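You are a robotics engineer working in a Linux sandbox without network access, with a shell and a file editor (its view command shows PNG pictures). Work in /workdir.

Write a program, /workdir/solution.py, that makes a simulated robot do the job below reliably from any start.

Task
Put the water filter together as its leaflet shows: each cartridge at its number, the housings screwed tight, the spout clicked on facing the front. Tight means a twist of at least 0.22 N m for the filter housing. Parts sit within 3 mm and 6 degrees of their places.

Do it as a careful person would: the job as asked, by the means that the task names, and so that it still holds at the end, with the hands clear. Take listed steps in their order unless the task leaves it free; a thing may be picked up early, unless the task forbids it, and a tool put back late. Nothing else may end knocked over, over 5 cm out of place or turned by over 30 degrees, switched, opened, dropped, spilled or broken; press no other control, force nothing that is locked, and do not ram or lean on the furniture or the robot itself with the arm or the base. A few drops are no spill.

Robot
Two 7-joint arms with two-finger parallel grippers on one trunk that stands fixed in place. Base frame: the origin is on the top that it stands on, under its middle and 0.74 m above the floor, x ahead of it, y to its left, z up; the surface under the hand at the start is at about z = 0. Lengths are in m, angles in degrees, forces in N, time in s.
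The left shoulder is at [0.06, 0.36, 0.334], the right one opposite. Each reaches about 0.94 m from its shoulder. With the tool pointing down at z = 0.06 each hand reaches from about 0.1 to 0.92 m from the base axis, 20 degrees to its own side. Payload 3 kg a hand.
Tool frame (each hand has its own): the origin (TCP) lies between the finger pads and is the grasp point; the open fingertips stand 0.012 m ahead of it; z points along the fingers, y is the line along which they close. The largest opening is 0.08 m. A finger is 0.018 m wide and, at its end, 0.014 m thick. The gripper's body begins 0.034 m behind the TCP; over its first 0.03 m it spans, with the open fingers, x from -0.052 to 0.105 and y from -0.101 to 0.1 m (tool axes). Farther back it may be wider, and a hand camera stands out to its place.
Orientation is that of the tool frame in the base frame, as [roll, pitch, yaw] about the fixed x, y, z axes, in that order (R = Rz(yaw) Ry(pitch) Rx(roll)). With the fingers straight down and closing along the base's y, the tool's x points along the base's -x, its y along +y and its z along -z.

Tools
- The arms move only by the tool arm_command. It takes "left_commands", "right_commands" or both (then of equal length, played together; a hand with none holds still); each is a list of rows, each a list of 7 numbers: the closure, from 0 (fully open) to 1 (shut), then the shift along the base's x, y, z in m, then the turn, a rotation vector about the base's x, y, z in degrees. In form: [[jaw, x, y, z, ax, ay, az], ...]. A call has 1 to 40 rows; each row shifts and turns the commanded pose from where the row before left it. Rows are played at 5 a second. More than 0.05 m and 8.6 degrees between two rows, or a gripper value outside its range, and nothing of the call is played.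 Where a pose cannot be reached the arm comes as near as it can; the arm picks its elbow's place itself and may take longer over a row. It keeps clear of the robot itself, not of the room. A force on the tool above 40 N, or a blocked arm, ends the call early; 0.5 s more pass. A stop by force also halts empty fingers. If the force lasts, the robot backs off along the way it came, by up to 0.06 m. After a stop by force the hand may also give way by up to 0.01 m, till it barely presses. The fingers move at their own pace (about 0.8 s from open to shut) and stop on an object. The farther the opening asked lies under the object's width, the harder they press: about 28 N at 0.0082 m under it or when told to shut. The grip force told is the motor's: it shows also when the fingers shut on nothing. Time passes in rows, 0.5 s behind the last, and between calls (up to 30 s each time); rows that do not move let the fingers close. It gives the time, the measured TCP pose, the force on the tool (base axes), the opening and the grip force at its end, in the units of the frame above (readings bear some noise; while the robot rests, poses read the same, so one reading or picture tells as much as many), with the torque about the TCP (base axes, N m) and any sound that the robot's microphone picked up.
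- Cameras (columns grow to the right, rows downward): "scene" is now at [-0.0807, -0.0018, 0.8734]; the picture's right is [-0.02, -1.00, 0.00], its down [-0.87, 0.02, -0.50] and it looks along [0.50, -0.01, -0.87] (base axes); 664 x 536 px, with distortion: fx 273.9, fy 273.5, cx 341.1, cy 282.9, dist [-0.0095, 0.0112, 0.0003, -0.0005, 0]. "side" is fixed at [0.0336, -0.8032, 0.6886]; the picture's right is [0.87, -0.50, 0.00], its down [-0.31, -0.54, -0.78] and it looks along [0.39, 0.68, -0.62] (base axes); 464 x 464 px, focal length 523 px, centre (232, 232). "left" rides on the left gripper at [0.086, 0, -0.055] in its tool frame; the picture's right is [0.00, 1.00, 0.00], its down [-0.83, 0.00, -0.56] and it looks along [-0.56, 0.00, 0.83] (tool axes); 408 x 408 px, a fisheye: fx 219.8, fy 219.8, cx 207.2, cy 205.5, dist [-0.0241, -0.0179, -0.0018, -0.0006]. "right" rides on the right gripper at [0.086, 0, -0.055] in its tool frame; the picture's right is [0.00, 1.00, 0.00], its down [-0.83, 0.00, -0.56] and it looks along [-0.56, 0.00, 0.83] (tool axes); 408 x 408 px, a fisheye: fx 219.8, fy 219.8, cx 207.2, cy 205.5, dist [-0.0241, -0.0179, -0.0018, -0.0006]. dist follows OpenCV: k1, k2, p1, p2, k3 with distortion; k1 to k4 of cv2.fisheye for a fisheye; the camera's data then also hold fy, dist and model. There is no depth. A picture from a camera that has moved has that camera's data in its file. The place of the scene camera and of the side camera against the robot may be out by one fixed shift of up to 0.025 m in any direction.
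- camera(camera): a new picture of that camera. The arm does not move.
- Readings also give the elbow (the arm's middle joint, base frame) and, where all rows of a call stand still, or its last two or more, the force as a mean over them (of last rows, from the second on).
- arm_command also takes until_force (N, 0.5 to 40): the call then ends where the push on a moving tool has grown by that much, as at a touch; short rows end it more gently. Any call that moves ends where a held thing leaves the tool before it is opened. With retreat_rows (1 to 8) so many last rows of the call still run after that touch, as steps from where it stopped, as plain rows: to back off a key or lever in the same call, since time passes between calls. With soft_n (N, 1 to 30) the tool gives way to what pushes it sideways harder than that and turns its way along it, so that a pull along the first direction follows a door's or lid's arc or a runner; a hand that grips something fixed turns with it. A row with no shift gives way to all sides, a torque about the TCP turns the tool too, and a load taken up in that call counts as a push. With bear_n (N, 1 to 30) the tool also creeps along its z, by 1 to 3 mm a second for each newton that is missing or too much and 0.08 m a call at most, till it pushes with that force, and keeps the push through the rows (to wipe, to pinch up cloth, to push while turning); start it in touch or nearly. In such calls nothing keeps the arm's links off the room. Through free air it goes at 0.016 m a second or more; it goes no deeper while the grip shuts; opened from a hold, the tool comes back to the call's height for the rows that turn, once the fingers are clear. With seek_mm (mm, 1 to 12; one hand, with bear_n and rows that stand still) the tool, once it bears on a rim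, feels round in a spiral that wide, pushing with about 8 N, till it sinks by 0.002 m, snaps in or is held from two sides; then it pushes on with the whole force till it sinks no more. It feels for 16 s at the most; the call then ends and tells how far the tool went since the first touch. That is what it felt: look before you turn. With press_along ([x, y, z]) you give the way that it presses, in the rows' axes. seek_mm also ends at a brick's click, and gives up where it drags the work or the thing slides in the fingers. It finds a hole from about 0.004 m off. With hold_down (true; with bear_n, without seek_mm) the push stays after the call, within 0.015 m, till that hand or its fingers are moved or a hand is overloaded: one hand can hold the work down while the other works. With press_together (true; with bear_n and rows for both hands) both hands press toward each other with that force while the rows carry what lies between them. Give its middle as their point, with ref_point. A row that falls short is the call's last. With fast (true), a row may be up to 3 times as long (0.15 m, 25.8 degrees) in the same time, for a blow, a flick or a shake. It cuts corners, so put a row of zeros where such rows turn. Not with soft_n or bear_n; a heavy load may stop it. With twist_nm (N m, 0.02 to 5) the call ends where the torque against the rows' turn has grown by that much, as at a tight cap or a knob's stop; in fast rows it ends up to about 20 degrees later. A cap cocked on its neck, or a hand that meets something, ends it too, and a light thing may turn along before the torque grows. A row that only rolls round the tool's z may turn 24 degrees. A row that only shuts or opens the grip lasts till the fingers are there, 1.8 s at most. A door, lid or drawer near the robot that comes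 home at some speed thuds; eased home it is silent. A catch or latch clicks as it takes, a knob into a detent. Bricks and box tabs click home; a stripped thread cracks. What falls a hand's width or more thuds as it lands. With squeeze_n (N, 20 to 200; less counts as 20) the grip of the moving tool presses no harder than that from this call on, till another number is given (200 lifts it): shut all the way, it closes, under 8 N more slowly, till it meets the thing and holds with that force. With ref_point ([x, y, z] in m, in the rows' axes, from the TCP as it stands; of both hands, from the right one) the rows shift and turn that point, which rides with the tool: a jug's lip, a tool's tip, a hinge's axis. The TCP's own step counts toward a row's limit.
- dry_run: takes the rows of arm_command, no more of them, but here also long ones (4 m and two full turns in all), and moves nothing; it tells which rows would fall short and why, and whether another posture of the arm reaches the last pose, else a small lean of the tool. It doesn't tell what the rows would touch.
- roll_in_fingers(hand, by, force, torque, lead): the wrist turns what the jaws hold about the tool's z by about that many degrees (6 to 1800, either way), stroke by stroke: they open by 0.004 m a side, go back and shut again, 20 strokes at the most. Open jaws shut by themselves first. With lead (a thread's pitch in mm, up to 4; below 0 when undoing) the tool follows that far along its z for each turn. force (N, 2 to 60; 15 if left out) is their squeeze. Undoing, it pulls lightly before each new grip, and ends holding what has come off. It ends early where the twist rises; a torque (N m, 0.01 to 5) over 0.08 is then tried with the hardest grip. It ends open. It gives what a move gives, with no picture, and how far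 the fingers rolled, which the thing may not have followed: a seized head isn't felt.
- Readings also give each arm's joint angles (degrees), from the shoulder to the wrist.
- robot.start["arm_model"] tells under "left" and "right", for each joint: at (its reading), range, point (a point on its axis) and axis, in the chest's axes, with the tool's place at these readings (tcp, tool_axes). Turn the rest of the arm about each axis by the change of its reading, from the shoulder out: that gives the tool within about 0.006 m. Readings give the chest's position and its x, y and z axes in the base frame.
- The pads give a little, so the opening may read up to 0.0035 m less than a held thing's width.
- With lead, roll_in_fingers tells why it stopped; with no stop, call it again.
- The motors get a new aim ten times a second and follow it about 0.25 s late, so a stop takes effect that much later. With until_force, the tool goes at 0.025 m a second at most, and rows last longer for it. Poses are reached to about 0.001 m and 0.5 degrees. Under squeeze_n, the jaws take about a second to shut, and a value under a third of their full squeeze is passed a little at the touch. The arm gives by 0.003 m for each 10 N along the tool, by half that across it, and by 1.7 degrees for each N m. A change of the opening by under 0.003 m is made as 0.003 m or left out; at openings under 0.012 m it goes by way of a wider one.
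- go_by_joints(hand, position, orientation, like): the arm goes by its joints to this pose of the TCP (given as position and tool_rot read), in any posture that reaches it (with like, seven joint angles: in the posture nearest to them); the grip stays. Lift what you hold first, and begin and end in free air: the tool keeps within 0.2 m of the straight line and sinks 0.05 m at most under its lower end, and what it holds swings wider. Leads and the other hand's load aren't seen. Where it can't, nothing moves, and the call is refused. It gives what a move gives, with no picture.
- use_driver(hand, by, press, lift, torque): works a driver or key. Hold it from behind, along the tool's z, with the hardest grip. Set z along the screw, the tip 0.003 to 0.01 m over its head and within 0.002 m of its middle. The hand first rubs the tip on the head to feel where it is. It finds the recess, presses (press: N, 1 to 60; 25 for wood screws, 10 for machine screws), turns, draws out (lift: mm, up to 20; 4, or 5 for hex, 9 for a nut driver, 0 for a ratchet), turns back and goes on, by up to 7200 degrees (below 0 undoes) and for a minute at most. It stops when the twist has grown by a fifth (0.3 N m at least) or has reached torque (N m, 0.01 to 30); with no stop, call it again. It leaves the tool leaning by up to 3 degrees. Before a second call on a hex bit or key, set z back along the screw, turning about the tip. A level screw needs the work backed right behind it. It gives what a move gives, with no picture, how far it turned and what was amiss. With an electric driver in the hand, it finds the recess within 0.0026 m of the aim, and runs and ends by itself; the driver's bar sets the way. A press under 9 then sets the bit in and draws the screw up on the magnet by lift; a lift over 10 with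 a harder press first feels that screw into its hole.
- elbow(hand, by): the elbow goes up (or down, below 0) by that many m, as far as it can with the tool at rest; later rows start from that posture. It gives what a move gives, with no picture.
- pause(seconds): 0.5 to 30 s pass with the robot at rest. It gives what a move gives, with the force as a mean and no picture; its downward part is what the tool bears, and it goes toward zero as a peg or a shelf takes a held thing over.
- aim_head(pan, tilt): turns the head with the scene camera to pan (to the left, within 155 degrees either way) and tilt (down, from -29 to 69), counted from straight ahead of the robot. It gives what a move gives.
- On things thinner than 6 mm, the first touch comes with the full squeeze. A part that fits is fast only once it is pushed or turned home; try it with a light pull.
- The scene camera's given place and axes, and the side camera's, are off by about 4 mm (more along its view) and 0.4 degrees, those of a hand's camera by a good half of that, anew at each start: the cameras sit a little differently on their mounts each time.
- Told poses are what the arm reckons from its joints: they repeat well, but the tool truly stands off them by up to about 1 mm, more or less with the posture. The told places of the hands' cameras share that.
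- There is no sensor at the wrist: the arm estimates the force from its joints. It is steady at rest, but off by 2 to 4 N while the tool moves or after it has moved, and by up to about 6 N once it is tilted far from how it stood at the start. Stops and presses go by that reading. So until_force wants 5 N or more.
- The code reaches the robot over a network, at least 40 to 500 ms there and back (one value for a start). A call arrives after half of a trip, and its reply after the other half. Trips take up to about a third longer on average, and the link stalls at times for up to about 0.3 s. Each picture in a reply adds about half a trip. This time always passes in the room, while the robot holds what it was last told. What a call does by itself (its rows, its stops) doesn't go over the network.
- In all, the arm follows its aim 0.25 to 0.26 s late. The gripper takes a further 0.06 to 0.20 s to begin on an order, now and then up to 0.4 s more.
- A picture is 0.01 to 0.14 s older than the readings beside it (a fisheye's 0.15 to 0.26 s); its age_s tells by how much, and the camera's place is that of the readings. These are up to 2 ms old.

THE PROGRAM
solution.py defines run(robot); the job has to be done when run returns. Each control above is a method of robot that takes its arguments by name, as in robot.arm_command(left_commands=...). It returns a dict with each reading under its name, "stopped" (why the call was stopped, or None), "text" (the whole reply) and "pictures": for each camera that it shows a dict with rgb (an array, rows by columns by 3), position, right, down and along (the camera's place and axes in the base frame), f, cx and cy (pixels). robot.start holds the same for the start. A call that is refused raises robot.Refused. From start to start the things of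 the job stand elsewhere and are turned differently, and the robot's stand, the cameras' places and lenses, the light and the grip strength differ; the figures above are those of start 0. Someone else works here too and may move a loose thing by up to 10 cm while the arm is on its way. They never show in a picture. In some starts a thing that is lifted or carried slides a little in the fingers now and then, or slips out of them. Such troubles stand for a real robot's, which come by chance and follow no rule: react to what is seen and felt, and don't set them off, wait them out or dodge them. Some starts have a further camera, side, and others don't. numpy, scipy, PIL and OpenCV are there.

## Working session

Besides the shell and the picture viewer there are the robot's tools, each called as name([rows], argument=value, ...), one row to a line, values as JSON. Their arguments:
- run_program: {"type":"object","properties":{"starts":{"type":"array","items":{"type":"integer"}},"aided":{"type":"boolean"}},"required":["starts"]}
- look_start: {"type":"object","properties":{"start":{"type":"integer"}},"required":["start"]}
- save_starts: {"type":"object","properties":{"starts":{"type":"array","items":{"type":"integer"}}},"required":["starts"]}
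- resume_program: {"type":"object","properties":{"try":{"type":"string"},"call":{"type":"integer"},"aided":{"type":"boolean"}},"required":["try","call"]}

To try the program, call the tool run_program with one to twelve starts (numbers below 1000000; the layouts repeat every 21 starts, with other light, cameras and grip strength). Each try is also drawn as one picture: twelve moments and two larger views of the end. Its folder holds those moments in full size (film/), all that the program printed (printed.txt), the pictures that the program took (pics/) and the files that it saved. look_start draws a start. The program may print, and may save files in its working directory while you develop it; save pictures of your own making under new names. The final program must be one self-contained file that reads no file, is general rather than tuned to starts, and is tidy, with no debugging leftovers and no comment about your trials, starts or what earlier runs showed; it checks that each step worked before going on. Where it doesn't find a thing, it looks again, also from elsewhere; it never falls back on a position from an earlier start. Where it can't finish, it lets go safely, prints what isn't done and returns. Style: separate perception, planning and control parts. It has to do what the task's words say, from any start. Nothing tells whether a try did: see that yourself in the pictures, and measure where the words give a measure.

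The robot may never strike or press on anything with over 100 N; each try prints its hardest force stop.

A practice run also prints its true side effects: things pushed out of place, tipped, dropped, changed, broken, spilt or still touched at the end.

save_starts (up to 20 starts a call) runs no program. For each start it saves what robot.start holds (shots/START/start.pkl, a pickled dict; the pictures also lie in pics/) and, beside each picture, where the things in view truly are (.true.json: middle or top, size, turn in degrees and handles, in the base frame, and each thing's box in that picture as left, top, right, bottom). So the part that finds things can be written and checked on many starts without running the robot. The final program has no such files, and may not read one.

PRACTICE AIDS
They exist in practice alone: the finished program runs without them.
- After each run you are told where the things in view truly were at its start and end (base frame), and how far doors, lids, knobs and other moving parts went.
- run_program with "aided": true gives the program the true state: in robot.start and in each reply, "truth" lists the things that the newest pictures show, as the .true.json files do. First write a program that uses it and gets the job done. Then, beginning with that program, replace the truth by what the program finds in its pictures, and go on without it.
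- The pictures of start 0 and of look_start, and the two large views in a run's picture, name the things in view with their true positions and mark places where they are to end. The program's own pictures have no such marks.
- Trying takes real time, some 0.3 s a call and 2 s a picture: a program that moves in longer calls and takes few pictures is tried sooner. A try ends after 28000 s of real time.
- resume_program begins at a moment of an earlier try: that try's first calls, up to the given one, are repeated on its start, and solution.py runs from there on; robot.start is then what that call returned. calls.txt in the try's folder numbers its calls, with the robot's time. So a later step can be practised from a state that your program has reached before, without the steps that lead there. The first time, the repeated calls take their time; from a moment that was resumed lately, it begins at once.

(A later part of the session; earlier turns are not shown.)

```bash
cd /workdir && ls && wc -l src/*.py && ls runs | tail -20 && cat dev/events.sh dev/brief.sh dev/calls.sh && cat dev/wrap.py
```

```text
__pycache__
build.sh
dev
last.sh
pics
runs
shots
solution.py
src
start0
truth_all.txt
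util_truth.py
v
   166 src/a_geometry.py
   220 src/b_things.py
   125 src/c_robot.py
   464 src/d_perception.py
   498 src/e_planning.py
   354 src/f_control.py
   263 src/g_job.py
  2090 total
034_start5
035_start5
036_start5
037_start0
037_start10
037_start2
037_start5
037_start7
037_start8
038_start5
039_start10
040_start10
041_start1
041_start11
041_start12
041_start13
041_start3
041_start4
041_start6
041_start9
#!/bin/bash
# setbacks and outcomes only
for r in "$@"; do echo "== $r"; grep -E "^ *[0-9.]+ +((ring|cartridge|cap|housing) [123]|spout|Stopped|Not done|Clearing up|The water)[:  ]|Traceback|Error|heard.*(thud|crack)" $r/log.txt | grep -v "^ *[0-9.]* *[>=]" | sed -E "s/ +/ /g; s/stopped( in row [0-9]+)? \((left|right) hand\): //; s/; the commanded.*//; s/^( [0-9.]+) \. (#[0-9]+).*(thud|crack).*/\1 \2 \3/" | cut -c1-${W:-150}; done
#!/bin/bash
# the log without the single calls, but with stops
grep -vE '^ *[0-9.]+ +\. #' "$1/log.txt" | sed -E 's/ q \[[^]]*\]//; s/ +/ /g' | grep -vE "> (pick_up|insert|secure|lower)|track_base" | cut -c1-${2:-170}
#!/bin/bash
# calls.sh run t0 t1 [width]
awk -v a=$2 -v b=$3 '$1>=a && $1<=b' $1/log.txt | grep -vE "cam [lr]" | sed -E "s/ +/ /g; s/STOP stopped in row/STOP/; s/\(right hand\): |\(left hand\): //; s/ q \[[^]]*\]//; s/the force on the tool changed by as much as was asked.*/force/; s/; the commanded pose.*//; s/\[ /[/g; s/ \]/]/g; s/'//g; s/(-?0\. )+0\.\]/0]/; s/true tilt/tt/" | cut -c1-${4:-190}


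# ---------------------------------------------------------------- development wrapper
import pickle, time, builtins, traceback, sys
np.set_printoptions(precision=1, suppress=True, linewidth=200)
_S = dict(t=0.0, truth={}, depth=0, log=None, record=[])
def print(*a, **k):
    builtins.print('%6.1f' % _S['t'], ' ' * _S['depth'], *a, file=_S['log'], flush=True)
_NAMES = {'ring': 'sealing', 'cartridge 1': 'sediment', 'cartridge 2': 'carbon', 'cartridge 3': 'block', 'cap': 'end cap', 'housing': 'housing', 'spout': 'spout', 'base': 'base', 'rest': 'rest', 'leaflet': 'leaflet'}
def _centre(t):
    if t.kind is SPOUT: return carry(t.pose, np.array([-0.0245, 0, 0.0315]))
    if t.kind is BASE: return carry(t.pose, np.array([0, -0.0152, 0.03]))
    return t.middle
def _vs(t):
    c = [x for x in _S['truth'] if _NAMES[t.kind.name] in x['name']]
    s = '%s at %s lean %.1f' % (t.kind.name, _centre(t) * 1e3, t.lean) + ('' if t.kind.symmetric else ' yaw %.1f' % heading(t.pose[:2, 0]))
    if not c: return s
    x = min(c, key=lambda x: length(np.array(x['centre']) - _centre(t)))
    return s + ' | err %s true tilt %s' % ((_centre(t) - x['centre']) * 1e3, x['tilt']) + ('' if t.kind.symmetric else ' yaw %s' % ((x['yaw'] + 270) % 360 - 180))
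class _Recorder:
    def __init__(s, robot):
        s._r = robot; s.Refused = robot.Refused; s.start = {k: v for k, v in robot.start.items() if k != 'truth'}
        _S['truth'] = robot.start.get('truth') or []; _S['record'].append(('start', None, robot.start))
    def __getattr__(s, name):
        def call(**k):
            try: rep = getattr(s._r, name)(**k)
            except s.Refused as e:
                _S['record'].append((name, k, str(e))); print('!! refused', name, e); raise
            _S['record'].append((name, k, rep)); _S['t'] = rep.get('time_s', _S['t'])
            if rep.get('truth'): _S['truth'] = rep['truth']
            h = k.get('hand') or k.get('camera') or ('left' if 'left_commands' in k else 'right')
            ex = {a: v for a, v in rep.items() if not a.startswith(('stop', 'left_', 'right_', 'chest', 'head', 'left j', 'right j')) and a not in ('text', 'truth', 'pictures', 'time_s', 'arm_model') and v is not None}
            if name == 'dry_run':
                if 'every row is in reach' not in rep['text']: print('!! dry', rep['text'][:300])
            elif name == 'camera': print('. #%d cam' % (len(_S['record']) - 1), h[0])
            else:
                rows = k.get(h + '_commands'); opts = {a: v for a, v in k.items() if a not in ('hand', 'position', 'like', 'orientation', h + '_commands')}
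                d = '' if rows is None else '%d x %s' % (len(rows), np.sum(rows, 0)[1:] * [1e3, 1e3, 1e3, 1, 1, 1])
                print('. #%d' % (len(_S['record']) - 1), name[:3], h[0], d, opts or '', '->', np.array(rep[h + '_position']) * 1e3, np.array(rep[h + '_tool_rot']), 'F', np.array(rep[h + '_ft_force']), 'Mz', rep[h + '_moment'][2], 'gap %.1f' % (rep[h + '_finger_gap'] * 1e3), rep[h + '_grip_force'], ('STOP ' + rep['stopped'][:110]) if rep['stopped'] else '', ex or '')
            return {a: v for a, v in rep.items() if a != 'truth'}
        return call
def _short(a):
    if isinstance(a, Seat): return a.name
    if isinstance(a, Thing): return _vs(a)
    if isinstance(a, Reach): return '<%s %s tilt %.0f yaw %.0f cost %.0f q %s>' % (a.hand, a.tool[:3, 3] * 1e3, angle_between(-a.tool[:3, 2], Z) * np.sign(a.tool[2, 0] + 1e-9), heading(-a.tool[:2, 0]), a.cost, None if a.joints is None else a.joints.round())
    if isinstance(a, tuple): return ' '.join(_short(x) for x in a)
    if isinstance(a, (str, bool, int, float, np.integer)): return str(a)
    return ''
def _trace(cls, name, after=None):
    f = getattr(cls, name)
    def g(self, *a, **k):
        t0 = time.process_time()
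        if not after: print('>', name, _short(a[:1] if name in ('smooth', 'press') else a))
        _S['depth'] += 1; _S['stack'].append(name + ' ' + (a[0].name if a and isinstance(a[0], Seat) else a[0].part.kind.name if a and isinstance(a[0], Reach) and a[0].part else ''))
        try: r = f(self, *a, **k)
        finally: _S['depth'] -= 1; _S['stack'].pop()
        if after: print('=', name, after(self, a, r), '(%.1fs)' % (time.process_time() - t0))
        return r
    setattr(cls, name, g)
for _c, _ns in ((Assembly, 'complete insert lower secure smooth screw finish'), (Crew, 'survey pick_up set_down recover')):
    for _n in _ns.split(): _trace(_c, _n)
for _n in ('next_pick', 'next_place', 'screwing'): _trace(Planner, _n, lambda s, a, r: _short(r))
_trace(Scene, 'find_parts', lambda s, a, r: '\n' + '\n'.join('          ' + _vs(t) for t in [s.base] + s.fixtures + s.loose))
_trace(Assembly, 'gauge', lambda s, a, r: '%.1f' % (r * 1e3))
_trace(Scene, 'calibrate', lambda s, a, r: str(a[0].error * [1e3, 1e3, 1e3, 10, 10, 10]))
_trace(Scene, 'track', lambda s, a, r: _vs(a[0]))
_trace(Scene, 'track_base', lambda s, a, r: _vs(s.base))
_trace(Scene, 'inspect', lambda s, a, r: 'None' if r is None else 'off %s ' % ((r.middle - r.kind.middle) * 1e3) + _vs(Thing(r.kind, s.place_of(a[0]) @ r.pose)))
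_trace(Crew, 'check_load', lambda s, a, r: 'in tool %s %s ' % (s.hand.load.middle * 1e3, np.degrees(s.hand.load.pose[:2, 2])) + _vs(s.hand.carried))
_S['looks'] = []; _S['stack'] = []
_look = Crew.look
def _look2(s, ignored=()):
    v = _look(s, ignored); pack = lambda ts: [(t.kind.name, t.pose.copy()) for t in ts]
    _S['looks'].append(dict(index=len(_S['record']) - 1, hand=s.hand.name, tool=s.hand.pose, body=np.vstack([h.body() for h in s.hands.values()] + [POST_BALLS, *map(load_balls, ignored)]),
        error=s.cameras[s.hand.name].error.copy(), base=pack([s.scene.base] if s.scene.base else []), fixtures=pack(s.scene.fixtures), loose=pack(s.scene.loose), held=pack(s.held()),
        filled=[SEATS.index(x) for x in s.scene.filled], stack=list(_S['stack']), survey=s.surveys, readings={k: v for k, v in s.link.reading.items() if k.startswith(HANDS)}))
    return v
Crew.look = _look2
_run = run
def run(robot):
    _S['log'] = _S['log'] or open('log.txt', 'w')
    try: _run(_Recorder(robot))
    except BaseException: print(traceback.format_exc())
    finally:
        if _S['log'] is not sys.stdout: pickle.dump((_S['record'], _S['looks']), open('record.pkl', 'wb'))
```

```bash
cd /workdir && cat src/g_job.py
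```

```text
# ======================================================================================
# The job
# ======================================================================================

ATTEMPTS = 10
PUSH = 32
TIGHT, TWIST_AIMED_AT, SCREW_PACE = 0.35, 0.55, 6
FREE_TURN, MOST_TURN = 360 * THREAD_LENGTH / THREAD_PITCH - 10, 1500
HEIGHT_TOLERANCE, PLACE_TOLERANCE = 0.0018, 0.003


class Assembly:
    """Fills the seats one after the other, in the leaflet's order."""

    def __init__(self, robot):
        self.crew = Crew(robot)
        self.scene, self.planner = self.crew.scene, self.crew.planner
        self.done, self.in_doubt = [], True

    def carry_out(self):
        for hand in self.crew.hands.values():
            hand.glide(shift(0, 0, max(0.38 - hand.pose[2, 3], 0)) @ hand.pose, BRISK)
        for seat in SEATS:
            self.complete(seat)
            self.done.append(seat)

    def complete(self, seat):
        self.planner.barred.clear()
        for attempt in range(1, ATTEMPTS + 1):
            try:
                if self.in_doubt:
                    self.crew.survey()
                    self.in_doubt = False
                if seat not in self.scene.filled:
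                    self.bring(seat)
                self.secure(seat)
                return
            except Setback as setback:
                print(f"{seat.name}: {setback}")
                dropped = self.crew.recover(setback)
                self.in_doubt |= dropped or isinstance(setback, Lost) or attempt % 3 == 0
                if not isinstance(setback, Barred):
                    self.planner.barred.clear()
        raise Setback(f"{seat.name} could not be fitted")

    def bring(self, seat):
        """Gets a part onto its seat, by way of the table where one grip does not serve or a neighbour is in the way."""
        crew = self.crew
        for _ in range(5):
            if not crew.hand.load:
                crew.pick_up(self.planner.next_pick(seat))
            reach, seated = self.planner.next_place(crew.hand.name, seat)
            if seated:
                return self.insert(seat, reach)
            crew.set_down(reach)
        raise Setback("the part could not be got into a grip that serves")

    def insert(self, seat, reach):
        crew = self.crew
        crew.begin(reach)
        hand, crew.link.sounds = crew.hand, ""
        for clearance in (0.02, 0.0005 if seat.kind is RING else 0.004):
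            view = crew.look()
            crew.check_load(view)
            self.scene.track_base(view, crew.held())
            above = hand.tool_for(shift(0, 0, seat.entry + clearance) @ self.scene.place_of(seat))
            hand.glide(above, STEADY if clearance > 0.01 else 0.005)
        hand.settle(above, hand.load.pose[:3, 3], 0.0005, tries=12)
        if seat.kind is RING:
            crew.drop_ring()
        else:
            self.lower(seat)
            hand.let_go(grip_opening(seat.kind))
        self.scene.filled.append(seat)
        hand.withdraw()

    def lower(self, seat):
        """Lowers the held part until it bears, feeling round where it catches on a rim, and pushes it home."""
        hand = self.crew.hand
        rest = self.scene.place_of(seat)[2, 3] + THREAD_LENGTH * (seat.kind is HOUSING)

        def height():
            return hand.carried.pose[2, 3] - rest

        entered = min(0.012, 0.55 * seat.entry)
        for _ in range(3):
            if height() > max(entered, seat.entry - 0.008):
                hand.feel_down(height() - seat.entry + 0.012, 9)
            if 0.012 < height() < seat.entry - 0.008:
                hand.feel_down(height() - 0.008, 12, 0.005)
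            if height() < entered:
                hand.feel_down(height() + 0.005, 9)
                break
            hand.wait(5, bear_n=12, seek_mm=4, press_along=[0, 0, -1])
        if not hand.grips(seat.kind):
            raise Setback("the part has left the fingers")
        if height() > entered:
            raise Setback("the part does not go on")
        if seat.kind is not HOUSING and not self.clicked:
            hand.feel_down(height() + 0.012, PUSH - 9)

    @property
    def clicked(self):
        return "snap" in self.crew.link.sounds

    def inspect(self, seat):
        """The part on a seat, with its pose in the seat's frame."""
        crew, middle = self.crew, carry(self.scene.place_of(seat), seat.kind.middle)
        ahead = carry(inverse(crew.hand.pose), middle)
        if length(ahead[:2]) > 0.06 or not 0 < ahead[2] < 0.22:
            tools = [(shift(middle + 0.09 * Z) @ spin @ pointing_down(0), 0) for spin in SPINS]
            crew.begin(self.planner.best_of_both(bare_reaches(tools, FULL_OPENING, 0.05)))
        view = crew.look()
        self.scene.track_base(view)
        part = self.scene.inspect(seat, view)
        if not part:
            self.give_up(seat)
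        return part

    def secure(self, seat):
        """Checks a part that has been let go on its seat, and works on it until it is home."""
        {RING: self.flatten, HOUSING: self.tighten, SPOUT: self.click_on}.get(seat.kind, self.press)(seat)

    def give_up(self, seat):
        self.scene.filled.remove(seat)
        raise Lost("the part is not on its seat")

    def flatten(self, seat):
        ring = self.inspect(seat)
        for attempt in range(5):
            down = self.smooth(seat, ring, wipe=ring.lean > 14 and attempt % 3 < 2)
            ring = self.inspect(seat)
            if down and ring.lean < 4.5:
                return
        raise Setback("the ring does not lie flat")

    def smooth(self, seat, ring, wipe):
        """Pushes a cocked ring down with a finger on either side of the neck, one of them over its raised side.

        Where that side is caught on the neck's rim, the finger first wipes it outward. Tells whether both got down.
        """
        crew, place, wide = self.crew, self.scene.place_of(seat), 0.0455
        raised = heading(-(place @ ring.pose)[:2, 2])
        tools = [(shift(place[:3, 3] + 0.042 * Z) @ pointing_down(raised + 90 + half + off), 4 * abs(off))
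                 for half in (0, 180) for off in (0, 15, -15, 30, -30)]
        crew.begin(self.planner.best_of_both(bare_reaches(tools, wide, 0.08)))
        hand, above = crew.hand, crew.reach.tool
        hand.open_to(0.036 if wipe else wide)
        hand.glide(above)
        hand.settle(above)
        if wipe:
            hand.feel_down(0.013, 6)
            hand.play([np.r_[-0.001 * Z, 0, 0, 0]])
            hand.open_to(wide)
        for stroke in range(8):
            depth = hand.pose[2, 3] - place[2, 3] - 0.0185
            if depth < 0.0015:
                break
            twist = step_between(hand.pose, above @ turn(Z, 12 * (-1) ** stroke))[3:] @ hand.pose[:3, 2]
            hand.roll(twist, min(depth, 0.006), 5, until_force=14)
        hand.withdraw()
        return depth < 0.0015

    def gauge(self, seat, push):
        """By how much a part stands too high, felt with the shut fingertips; a high one is first pushed down."""
        crew, top = self.crew, carry(self.scene.place_of(seat), seat.kind.height * Z)
        hover = min(seat.entry, 0.016) + 0.004
        tools = [(shift(top + hover * Z) @ spin @ pointing_down(0) @ shift(0, 0, -PAD_TIP), 0) for spin in SPINS]
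        reach = self.planner.best_of_both(bare_reaches(tools, 0.0, 0.03))
        crew.begin(reach)
        hand = crew.hand
        hand.open_to(0.0)
        hand.glide(reach.tool, 0.005, until_force=9)
        touched = hand.feel_down(hover + 0.005, 7)
        if touched and (push or hand.pose[2, 3] - PAD_TIP - top[2] > HEIGHT_TOLERANCE):
            hand.feel_down(0.03, 33)
        excess = hand.pose[2, 3] - PAD_TIP - top[2]
        hand.withdraw()
        if not touched or excess < -0.0035:
            self.give_up(seat)
        return excess

    def press(self, seat):
        if self.gauge(seat, push=False) > PLACE_TOLERANCE:
            raise Setback("the part does not go home")

    def click_on(self, seat):
        if not self.clicked and self.gauge(seat, push=True) > HEIGHT_TOLERANCE:
            raise Setback("the spout does not click on")
        if abs(heading(self.inspect(seat).pose[:2, 0])) > 6:
            raise Setback("the spout does not face the front")

    def tighten(self, seat):
        tight = self.screw(seat)
        if self.gauge(seat, push=False) > HEIGHT_TOLERANCE or not tight:
            raise Setback("the housing is not down and tight")

    def screw(self, seat):
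        """Screws a housing down stroke by stroke, the last bit by feel, and tells whether it bore the twist."""
        crew, opening = self.crew, grip_width(HOUSING) + 0.011
        grip_point = carry(seat.pose, (HOUSING.height - 0.01) * Z)
        reach, stroke = self.planner.screwing(carry(self.scene.base.pose, grip_point), opening)
        crew.begin(reach)
        hand = crew.hand
        hand.open_to(opening)
        hand.glide(shift(0, 0, 0.035) @ reach.tool)
        self.scene.track_base(crew.look())
        tool = frame(carry(self.scene.base.pose, grip_point), reach.tool[:3, :3])
        hand.glide(tool, 0.005, until_force=9)
        stroke, turned, tight = min(stroke, SCREW_PACE * (MOST_ROWS - 1)), 0, False
        while turned < MOST_TURN:
            hand.settle(tool)
            start = hand.pose, hand.joints
            last = turned < FREE_TURN <= turned + stroke
            tight = self.turn_housing(FREE_TURN - turned if last else stroke, last, opening)
            if tight:
                break
            rolled = hand.rolled_since(*start)
            turned += max(rolled, 30)
            hand.roll(-rolled, hand.pose[2, 3] - tool[2, 3])
        for tilt in (6, 9, 12):
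            if not hand.play(hand.steps_to(shift(0, 0, 0.025) @ tool, CREEP), until_force=10):
                break
            hand.rock(tilt)
        hand.withdraw()
        return tight

    def turn_housing(self, degrees, last, opening):
        """One stroke. After the last one, or one that meets resistance, tells whether the housing is tight."""
        hand, slack = self.crew.hand, self.crew.hand.twist
        hand.clamp(SQUEEZE)
        if not hand.grips(HOUSING):
            hand.open_to(opening)
            raise Setback("the fingers missed the housing")
        stopped = hand.roll(degrees, THREAD_PITCH * degrees / 360, SCREW_PACE, twist_nm=0.45)
        twist = hand.wind_up(slack + TWIST_AIMED_AT, 40) if stopped or last else -np.inf
        hand.let_go(opening)
        return twist - max(slack, hand.twist) > TIGHT

    def finish(self):
        """Puts down whatever is still held and clears the table of both arms."""
        crew = self.crew
        for _ in range(3):
            try:
                if crew.hand.load:
                    crew.set_down(self.planner.next_place(crew.hand.name, None)[0])
                for name in (crew.hand.name,) + HANDS:
                    crew.park(name)
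                return
            except Setback as setback:
                print(f"Clearing up: {setback}")
                crew.recover(setback)


def run(robot):
    assembly = Assembly(robot)
    try:
        assembly.carry_out()
    except Setback as setback:
        print(f"Stopped: {setback}")
    assembly.finish()
    left = [seat.name for seat in SEATS if seat not in assembly.done]
    print("Not done: " + ", ".join(left) if left else "The water filter is put together.")
```

```bash
cd /workdir && cat src/f_control.py
```

```text
# ======================================================================================
# Control
# ======================================================================================

FULL_OPENING = 0.08
ROW_TURN, ROW_ROLL, MOST_ROWS = 8.0, 20.0, 40
BRISK, STEADY, CREEP = 0.025, 0.012, 0.002
LONGEST_HOP = 75.0
SQUEEZE, RING_SQUEEZE = 40, 20


class Link:
    """Passes calls on to the robot and keeps its latest readings."""

    def __init__(self, robot):
        self.robot, self.reading, self.sounds = robot, robot.start, ""

    def call(self, control, **arguments):
        try:
            reply = getattr(self.robot, control)(**arguments)
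        except self.robot.Refused as refusal:
            raise Barred(f"{control} was refused: {refusal}") from refusal
        if "left_position" in reply:
            self.reading = reply
            self.sounds += reply.get("heard") or ""
        return reply


class Hand:
    """One arm with its gripper: the readings and the elementary moves. `load` is what it holds, in the tool's frame."""

    def __init__(self, name, link):
        self.name, self.link, self.arm = name, link, Arm(name, link.reading)
        self.closure = float(np.clip(1 - self.gap / FULL_OPENING, 0, 1))
        self.load = None

    def read(self, quantity):
        return np.array(self.link.reading[f"{self.name}_{quantity}"])

    @property
    def pose(self):
        return frame(self.read("position"), Rotation.from_euler("xyz", self.read("tool_rot"), degrees=True).as_matrix())

    @property
    def joints(self):
        return self.read("joint angles")

    @property
    def gap(self):
        return float(self.read("finger_gap"))

    @property
    def twist(self):
        """The torque that acts on the tool against a clockwise roll."""
        return -self.read("moment") @ self.pose[:3, 2]

    @property
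    def carried(self):
        return Thing(self.load.kind, self.pose @ self.load.pose)

    def grips(self, kind):
        return 0.5 * grip_width(kind) < self.gap < grip_width(kind) + 0.004

    def body(self):
        """Balls that cover the arm as it stands."""
        middles, radii = self.arm.placed_balls(self.joints, np.zeros((0, 4)))
        gripper = np.vstack([HAND_BALLS, finger_balls(self.gap)])
        return np.vstack([np.c_[middles[0], radii], np.c_[carry(self.pose, gripper[:, :3]), gripper[:, 3]],
                          STAND_BALLS + (*self.arm.shoulder[:2], 0, 0)])

    def rows(self, steps):
        return {f"{self.name}_commands": [[self.closure, *map(float, step)] for step in steps]}

    def play(self, steps, **options):
        """Plays the steps and tells why they were stopped, if they were."""
        for first in range(0, len(steps), MOST_ROWS):
            reply = self.link.call("arm_command", **self.rows(steps[first:first + MOST_ROWS]), **options)
            if reply["stopped"]:
                return reply["stopped"]
        return None

    def steps_to(self, goal, pace):
        step = step_between(self.pose, goal)
        count = int(max(length(step[:3]) / pace, length(step[3:]) / ROW_TURN)) + 1
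        return [step / count] * count

    def can_reach(self, *goals):
        """Whether the robot itself finds the straight ways through these poses open."""
        steps = [step_between(start, goal) for start, goal in zip((self.pose,) + goals, goals)]
        return "every row is in reach" in self.link.call("dry_run", **self.rows(steps))["text"]

    def glide(self, goal, pace=STEADY, **options):
        """A straight move through free air."""
        for _ in range(2):
            stop = self.play(self.steps_to(goal, pace), **options)
            if stop:
                raise Setback(f"the {self.name} hand was stopped: {stop}")
            if length(self.pose[:3, 3] - goal[:3, 3]) < 0.006:
                return
        raise Barred(f"the {self.name} hand fell short")

    def settle(self, goal, point=np.zeros(3), tolerance=0.0008, tries=4):
        """Corrects what is left after a move, until a point of the tool's frame is where it should be."""
        for _ in range(tries):
            step = step_between(self.pose, goal)
            there = length(carry(goal, point) - carry(self.pose, point)) < tolerance and length(step[3:]) < 0.6
            if there or self.play(self.steps_to(stepped(self.pose, 0.8 * step), 2 * CREEP), until_force=12):
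                return

    def feel_down(self, depth, force, pace=CREEP):
        """Creeps down and tells whether the push rose to that force."""
        return bool(self.play(self.steps_to(shift(0, 0, -depth) @ self.pose, pace), until_force=force))

    def roll(self, degrees, sink=0.0, pace=ROW_ROLL, **options):
        """Turns the tool about its own z and tells why that was stopped, if it was."""
        count = int(abs(degrees) / pace) + 1
        return self.play([np.r_[-sink * Z, degrees * self.pose[:3, 2]] / count] * count, **options)

    def wind_up(self, twist, degrees):
        """Rolls on by small steps until the twist against it reaches that reading, and tells the highest one."""
        highest = -np.inf
        for _ in range(degrees // 2):
            stop = self.play([np.r_[0, 0, 0, 2 * self.pose[:3, 2]]] + [np.zeros(6)] * 2)
            highest = max(highest, self.twist)
            if stop or highest > twist:
                break
        return highest

    def rolled_since(self, pose, joints):
        """How far the tool has turned about its own z since it had that pose and posture."""
        by_wrist = self.arm.roll_sense * (self.joints[6] - joints[6])
        return by_wrist + (step_between(pose, self.pose)[3:] @ pose[:3, 2] - by_wrist + 180) % 360 - 180

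    def wait(self, rows=1, **options):
        return self.play([np.zeros(6)] * rows, **options)

    def open_to(self, opening):
        self.closure, self.load = float(np.clip(1 - opening / FULL_OPENING, 0, 1)), None
        if abs(self.gap - opening) > 0.001:
            self.wait()

    def clamp(self, squeeze):
        self.closure = 1.0
        self.wait(squeeze_n=squeeze)

    def let_go(self, opening):
        """Opens the fingers around a mounted part. One that has caught on it is rocked free."""
        self.open_to(opening)
        for tilt in (6, 9, 12):
            if self.gap < opening - 0.0011:
                self.rock(tilt)

    def rock(self, tilt):
        step = np.r_[0, 0, 0, tilt / 4 * self.pose[:3, 1]]
        self.play([step] * 4 + [-step] * 8 + [step] * 4)

    def hop(self, joints, splits=2):
        """A straight move of the joints, in shorter parts where it is long or the robot refuses it."""
        if effort(self.joints, joints) <= LONGEST_HOP:
            goal = self.arm.tool_poses(joints)[0]
            try:
                reply = self.link.call("go_by_joints", hand=self.name, position=goal[:3, 3].tolist(), like=joints.tolist(),
                                       orientation=Rotation.from_matrix(goal[:3, :3]).as_euler("xyz", degrees=True).tolist())
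            except Barred:
                if not splits:
                    raise
                splits -= 1
            else:
                if reply["stopped"]:
                    raise Setback(f"the {self.name} arm was stopped: {reply['stopped']}")
                return
        self.hop((self.joints + joints) / 2, splits)
        self.hop(joints, splits)

    def withdraw(self):
        """Rises clear of the table: straight up with a load, else back along the fingers."""
        if self.load:
            way = (CARRYING_HEIGHT - self.carried.floor) * Z
        else:
            way = back_way(self.pose, max(LIFT + PAD_TIP - self.pose[2, 3], 0.07 * (self.pose[2, 3] < 0.16)))
        if way[2] > 0.01:
            self.glide(shift(way) @ self.pose, BRISK)

    def tool_for(self, target):
        """The tool pose that brings the load to the target; a round load keeps its spin."""
        if self.load.kind.symmetric:
            axis, wanted = self.carried.pose[:3, 2], target[:3, 2]
            aligned = turn(unit(np.cross(axis, wanted)), angle_between(axis, wanted)) @ self.carried.pose
            target = frame(target[:3, 3], aligned[:3, :3])
        return target @ inverse(self.load.pose)


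class Crew:
    """Both hands at the table: looking, travelling, picking up and putting down."""

    def __init__(self, robot):
        self.link = Link(robot)
        self.hands = {name: Hand(name, self.link) for name in HANDS}
        self.cameras = {name: Camera(robot.start["pictures"][name]) for name in HANDS}
        self.scene = Scene()
        self.planner = Planner(self.scene, self.hands)
        self.calibrated, self.surveys = set(), 0
        self.hand, self.reach = self.hands["left"], None

    def held(self):
        return [hand.carried for hand in self.hands.values() if hand.load]

    def look(self, ignored=()):
        picture = self.link.call("camera", camera=self.hand.name)["pictures"][self.hand.name]
        body = np.vstack([hand.body() for hand in self.hands.values()] + [POST_BALLS, *map(load_balls, ignored)])
        return View(picture, self.cameras[self.hand.name], body, self.scene.things() + self.held())

    def move_arm(self, name, joints):
        hand = self.hands[name]
        if effort(hand.joints, joints) > 3:
            for posture in self.planner.route(name, joints):
                hand.hop(posture)

    def park(self, name):
        if effort(self.hands[name].joints, self.planner.parking[name]) > 15:
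            self.move_arm(name, self.planner.parking[name])

    def travel(self, name, joints):
        """Makes that hand the one at work, with the other out of its way, and brings it to a posture."""
        self.park(HANDS[name == "left"])
        self.hand = self.hands[name]
        self.move_arm(name, joints)

    def begin(self, reach):
        """Goes to the start of a reach and makes sure that the arm can go on from there."""
        if not reach:
            raise Setback("there is no way for a hand to get there")
        self.reach = reach
        self.travel(reach.hand, reach.joints)
        if not self.hand.can_reach(reach.tool):
            raise Barred(f"the {reach.hand} arm cannot make its reach")

    def view_from(self, name, tool):
        """Views from a tool pose: one, or none if the arm cannot get there."""
        reach = self.planner.best(name, bare_reaches([(tool, 0)], FULL_OPENING, 0.01), CAUTIONS[1])
        if not reach:
            return []
        self.travel(name, reach.joints)
        return [self.look(ignored=self.held())]

    def survey(self):
        """Looks over the whole table, from other places each time."""
        self.surveys += 1
        views = []
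        for side, name in (0.42, "right"), (0.42, "left"), (0.13, "left"), (0.13, "right"):
            views += self.view_from(name, lookout(name, side, self.surveys - 1))
            if side < 0.2 and name not in self.calibrated:
                self.scene.find_fixtures(views)
                for tool in base_lookouts(self.scene.base, self.hands[name].arm):
                    views += self.view_from(name, tool)
                self.scene.calibrate(self.cameras[name], [view for view in views if view.camera is self.cameras[name]])
                self.calibrated.add(name)
        self.scene.find_parts(views, [thing.kind for thing in self.held()])

    def follow_part(self, reach):
        """Looks at the part ahead of the hand and corrects the reach for it."""
        view, part, before = self.look(), reach.part, reach.part.pose
        self.scene.track(part, view)
        self.scene.track_neighbours(part.middle, view)
        step = step_between(reach.tool, part.pose @ inverse(before) @ reach.tool)
        if length(step[:3]) > 0.015 or length(step[3:]) > 15:
            self.reach = None
            raise Setback(f"the {part.kind.name} has moved")
        reach.tool = stepped(reach.tool, step)
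        if not self.planner.is_clear(reach):
            raise Setback(f"there is no room around the {part.kind.name}")

    def pick_up(self, reach):
        hand, part = self.hands[reach.hand], reach.part
        hand.open_to(grip_opening(part.kind))
        self.begin(reach)
        self.follow_part(reach)
        hand.glide(shift(back_way(reach.tool, 0.04)) @ reach.tool)
        self.follow_part(reach)
        if part.kind is RING:
            self.straddle_wall(reach.tool)
        else:
            hand.glide(reach.tool, 0.005, until_force=9)
            hand.settle(reach.tool, tolerance=0.001)
        in_hand = inverse(hand.pose) @ part.pose
        hand.clamp(RING_SQUEEZE if part.kind is RING else SQUEEZE)
        if not hand.grips(part.kind):
            hand.open_to(grip_opening(part.kind))
            raise Setback(f"the fingers missed the {part.kind.name}")
        self.scene.loose.remove(part)
        hand.load = Thing(part.kind, shift(0, (inverse(reach.grip.tool) - in_hand)[1] @ (*part.kind.middle, 1), 0) @ in_hand)
        hand.glide(shift(reach.way_out) @ hand.pose, 0.016)
        self.check_load(self.look())

    def straddle_wall(self, tool):
        """Brings the fingertips down on both sides of a ring's wall, to just above what the ring lies on."""
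        hand, above = self.hand, shift(0, 0, 0.007) @ tool
        hand.glide(above, 0.005, until_force=9)
        hand.settle(above, tolerance=0.0007)
        hand.feel_down(0.012, 5, 0.001)
        if hand.pose[2, 3] > tool[2, 3] + 0.003:
            raise Setback("the fingers did not get down beside the ring")
        hand.settle(frame((*tool[:2, 3], max(hand.pose[2, 3] + 0.0008, tool[2, 3] - 0.002)), tool[:3, :3]))

    def drop_ring(self):
        """Lets a ring fall around the neck under it. One that clings to the inner finger is stripped off on the rim."""
        hand, ring, start = self.hand, self.hand.load, self.hand.pose
        inward = unit((hand.carried.middle - start[:3, 3]) * (1, 1, 0))
        hand.open_to(0.0095)
        clinging = Thing(RING, shift(0, np.sign(ring.middle[1]) * (hand.gap / 2 - RING_WALL), 0) @ ring.pose)
        for tilt in (6, 10):
            if not is_in_hand(clinging, hand.pose, self.look()):
                return
            hand.glide(stepped(start, np.r_[-0.004 * inward, tilt * np.cross(Z, inward)]), 0.003)
            hand.feel_down(0.01, 5)
            hand.glide(start, 0.003)

    def check_load(self, view):
        """Makes sure that the part is still held, and finds how it lies in the fingers by now."""
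        hand = self.hand
        if not hand.grips(hand.load.kind):
            raise Lost(f"the {hand.load.kind.name} has left the fingers")
        hand.load = find_in_hand(hand.load, hand.pose, view) or hand.load

    def set_down(self, reach):
        """Puts the held part down on the table."""
        self.begin(reach)
        hand, view, kind = self.hand, self.look(), self.hand.load.kind
        self.check_load(view)
        self.scene.track_neighbours(reach.target[:3, 3], view, self.held())
        if nearest_surface(self.scene.things(), carry(reach.target, kind.skin)).min() < 0.005:
            raise Setback("the free spot has been taken")
        hand.glide(hand.tool_for(shift(0, 0, 0.01) @ reach.target))
        hand.feel_down(0.014, 6)
        if hand.carried.floor > 0.004:
            raise Setback(f"the {kind.name} did not reach the table")
        self.scene.loose.append(Thing(kind, frame((*hand.carried.pose[:2, 3], reach.target[2, 3]), reach.target[:3, :3])))
        hand.open_to(grip_opening(kind))
        hand.withdraw()

    def recover(self, setback):
        """Gets the hand at work into the clear after a setback, and tells whether it has lost its load."""
        hand = self.hand
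        if self.reach:
            (self.planner.barred if isinstance(setback, Barred) else self.planner.failed).append(self.reach)
        self.reach, loaded = None, bool(hand.load)
        for _ in range(2):
            if hand.load and not hand.grips(hand.load.kind):
                hand.load = None
            with contextlib.suppress(Setback):
                hand.withdraw()
        return loaded and not hand.load
```

```bash
cd /workdir && dev/events.sh runs/041_*
```

```text
== runs/041_start1
 92.8 ring 1: the left hand was stopped: the held thing left the tool
 109.0 ring 1: no ring is within reach
 319.8 ring 1: the ring does not lie flat
 452.9 ring 1: the ring does not lie flat
 551.7 ring 1: the ring does not lie flat
 673.8 ring 1: the ring does not lie flat
 831.0 ring 1: the ring does not lie flat
 953.1 ring 1: the ring does not lie flat
1087.4 ring 1: the ring does not lie flat
1257.6 ring 1: the ring does not lie flat
1257.6 Stopped: ring 1 could not be fitted
1264.2 Not done: ring 1, ring 2, ring 3, cartridge 1, cartridge 2, cartridge 3, cap 1, cap 2, cap 3, housing 1, housing 2, housing 3, spout
== runs/041_start11
1005.5 The water filter is put together.
== runs/041_start12
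1046.2 The water filter is put together.
== runs/041_start13
 85.4 ring 1: the left hand was stopped: the held thing left the tool
1104.5 The water filter is put together.
== runs/041_start3
 522.9 cap 3: no cap is within reach
1248.5 The water filter is put together.
== runs/041_start4
 842.2 . #537 arm r 12 x [ 19.4 107.2 150. 0. 0. 0. ] -> [457.3 -67.7 178.3] [168.7 -34.5 -80.1] F [-3.5 0.5 -1.5] Mz -0.24 gap 14.0 0.1 STOP the held
 842.2 housing 3: the right hand was stopped: the held thing left the tool
 857.3 housing 3: no housing is within reach
 892.0 housing 3: no housing is within reach
 928.6 housing 3: no housing is within reach
 962.9 housing 3: no housing is within reach
1001.6 housing 3: no housing is within reach
1040.0 housing 3: no housing is within reach
1076.1 housing 3: no housing is within reach
1107.3 housing 3: no housing is within reach
1144.7 housing 3: no housing is within reach
1144.7 Stopped: housing 3 could not be fitted
1171.2 Not done: housing 3, spout
== runs/041_start6
 359.2 cartridge 3: the left hand was stopped: the held thing left the tool
1139.5 The water filter is put together.
== runs/041_start9
1007.7 The water filter is put together.
```

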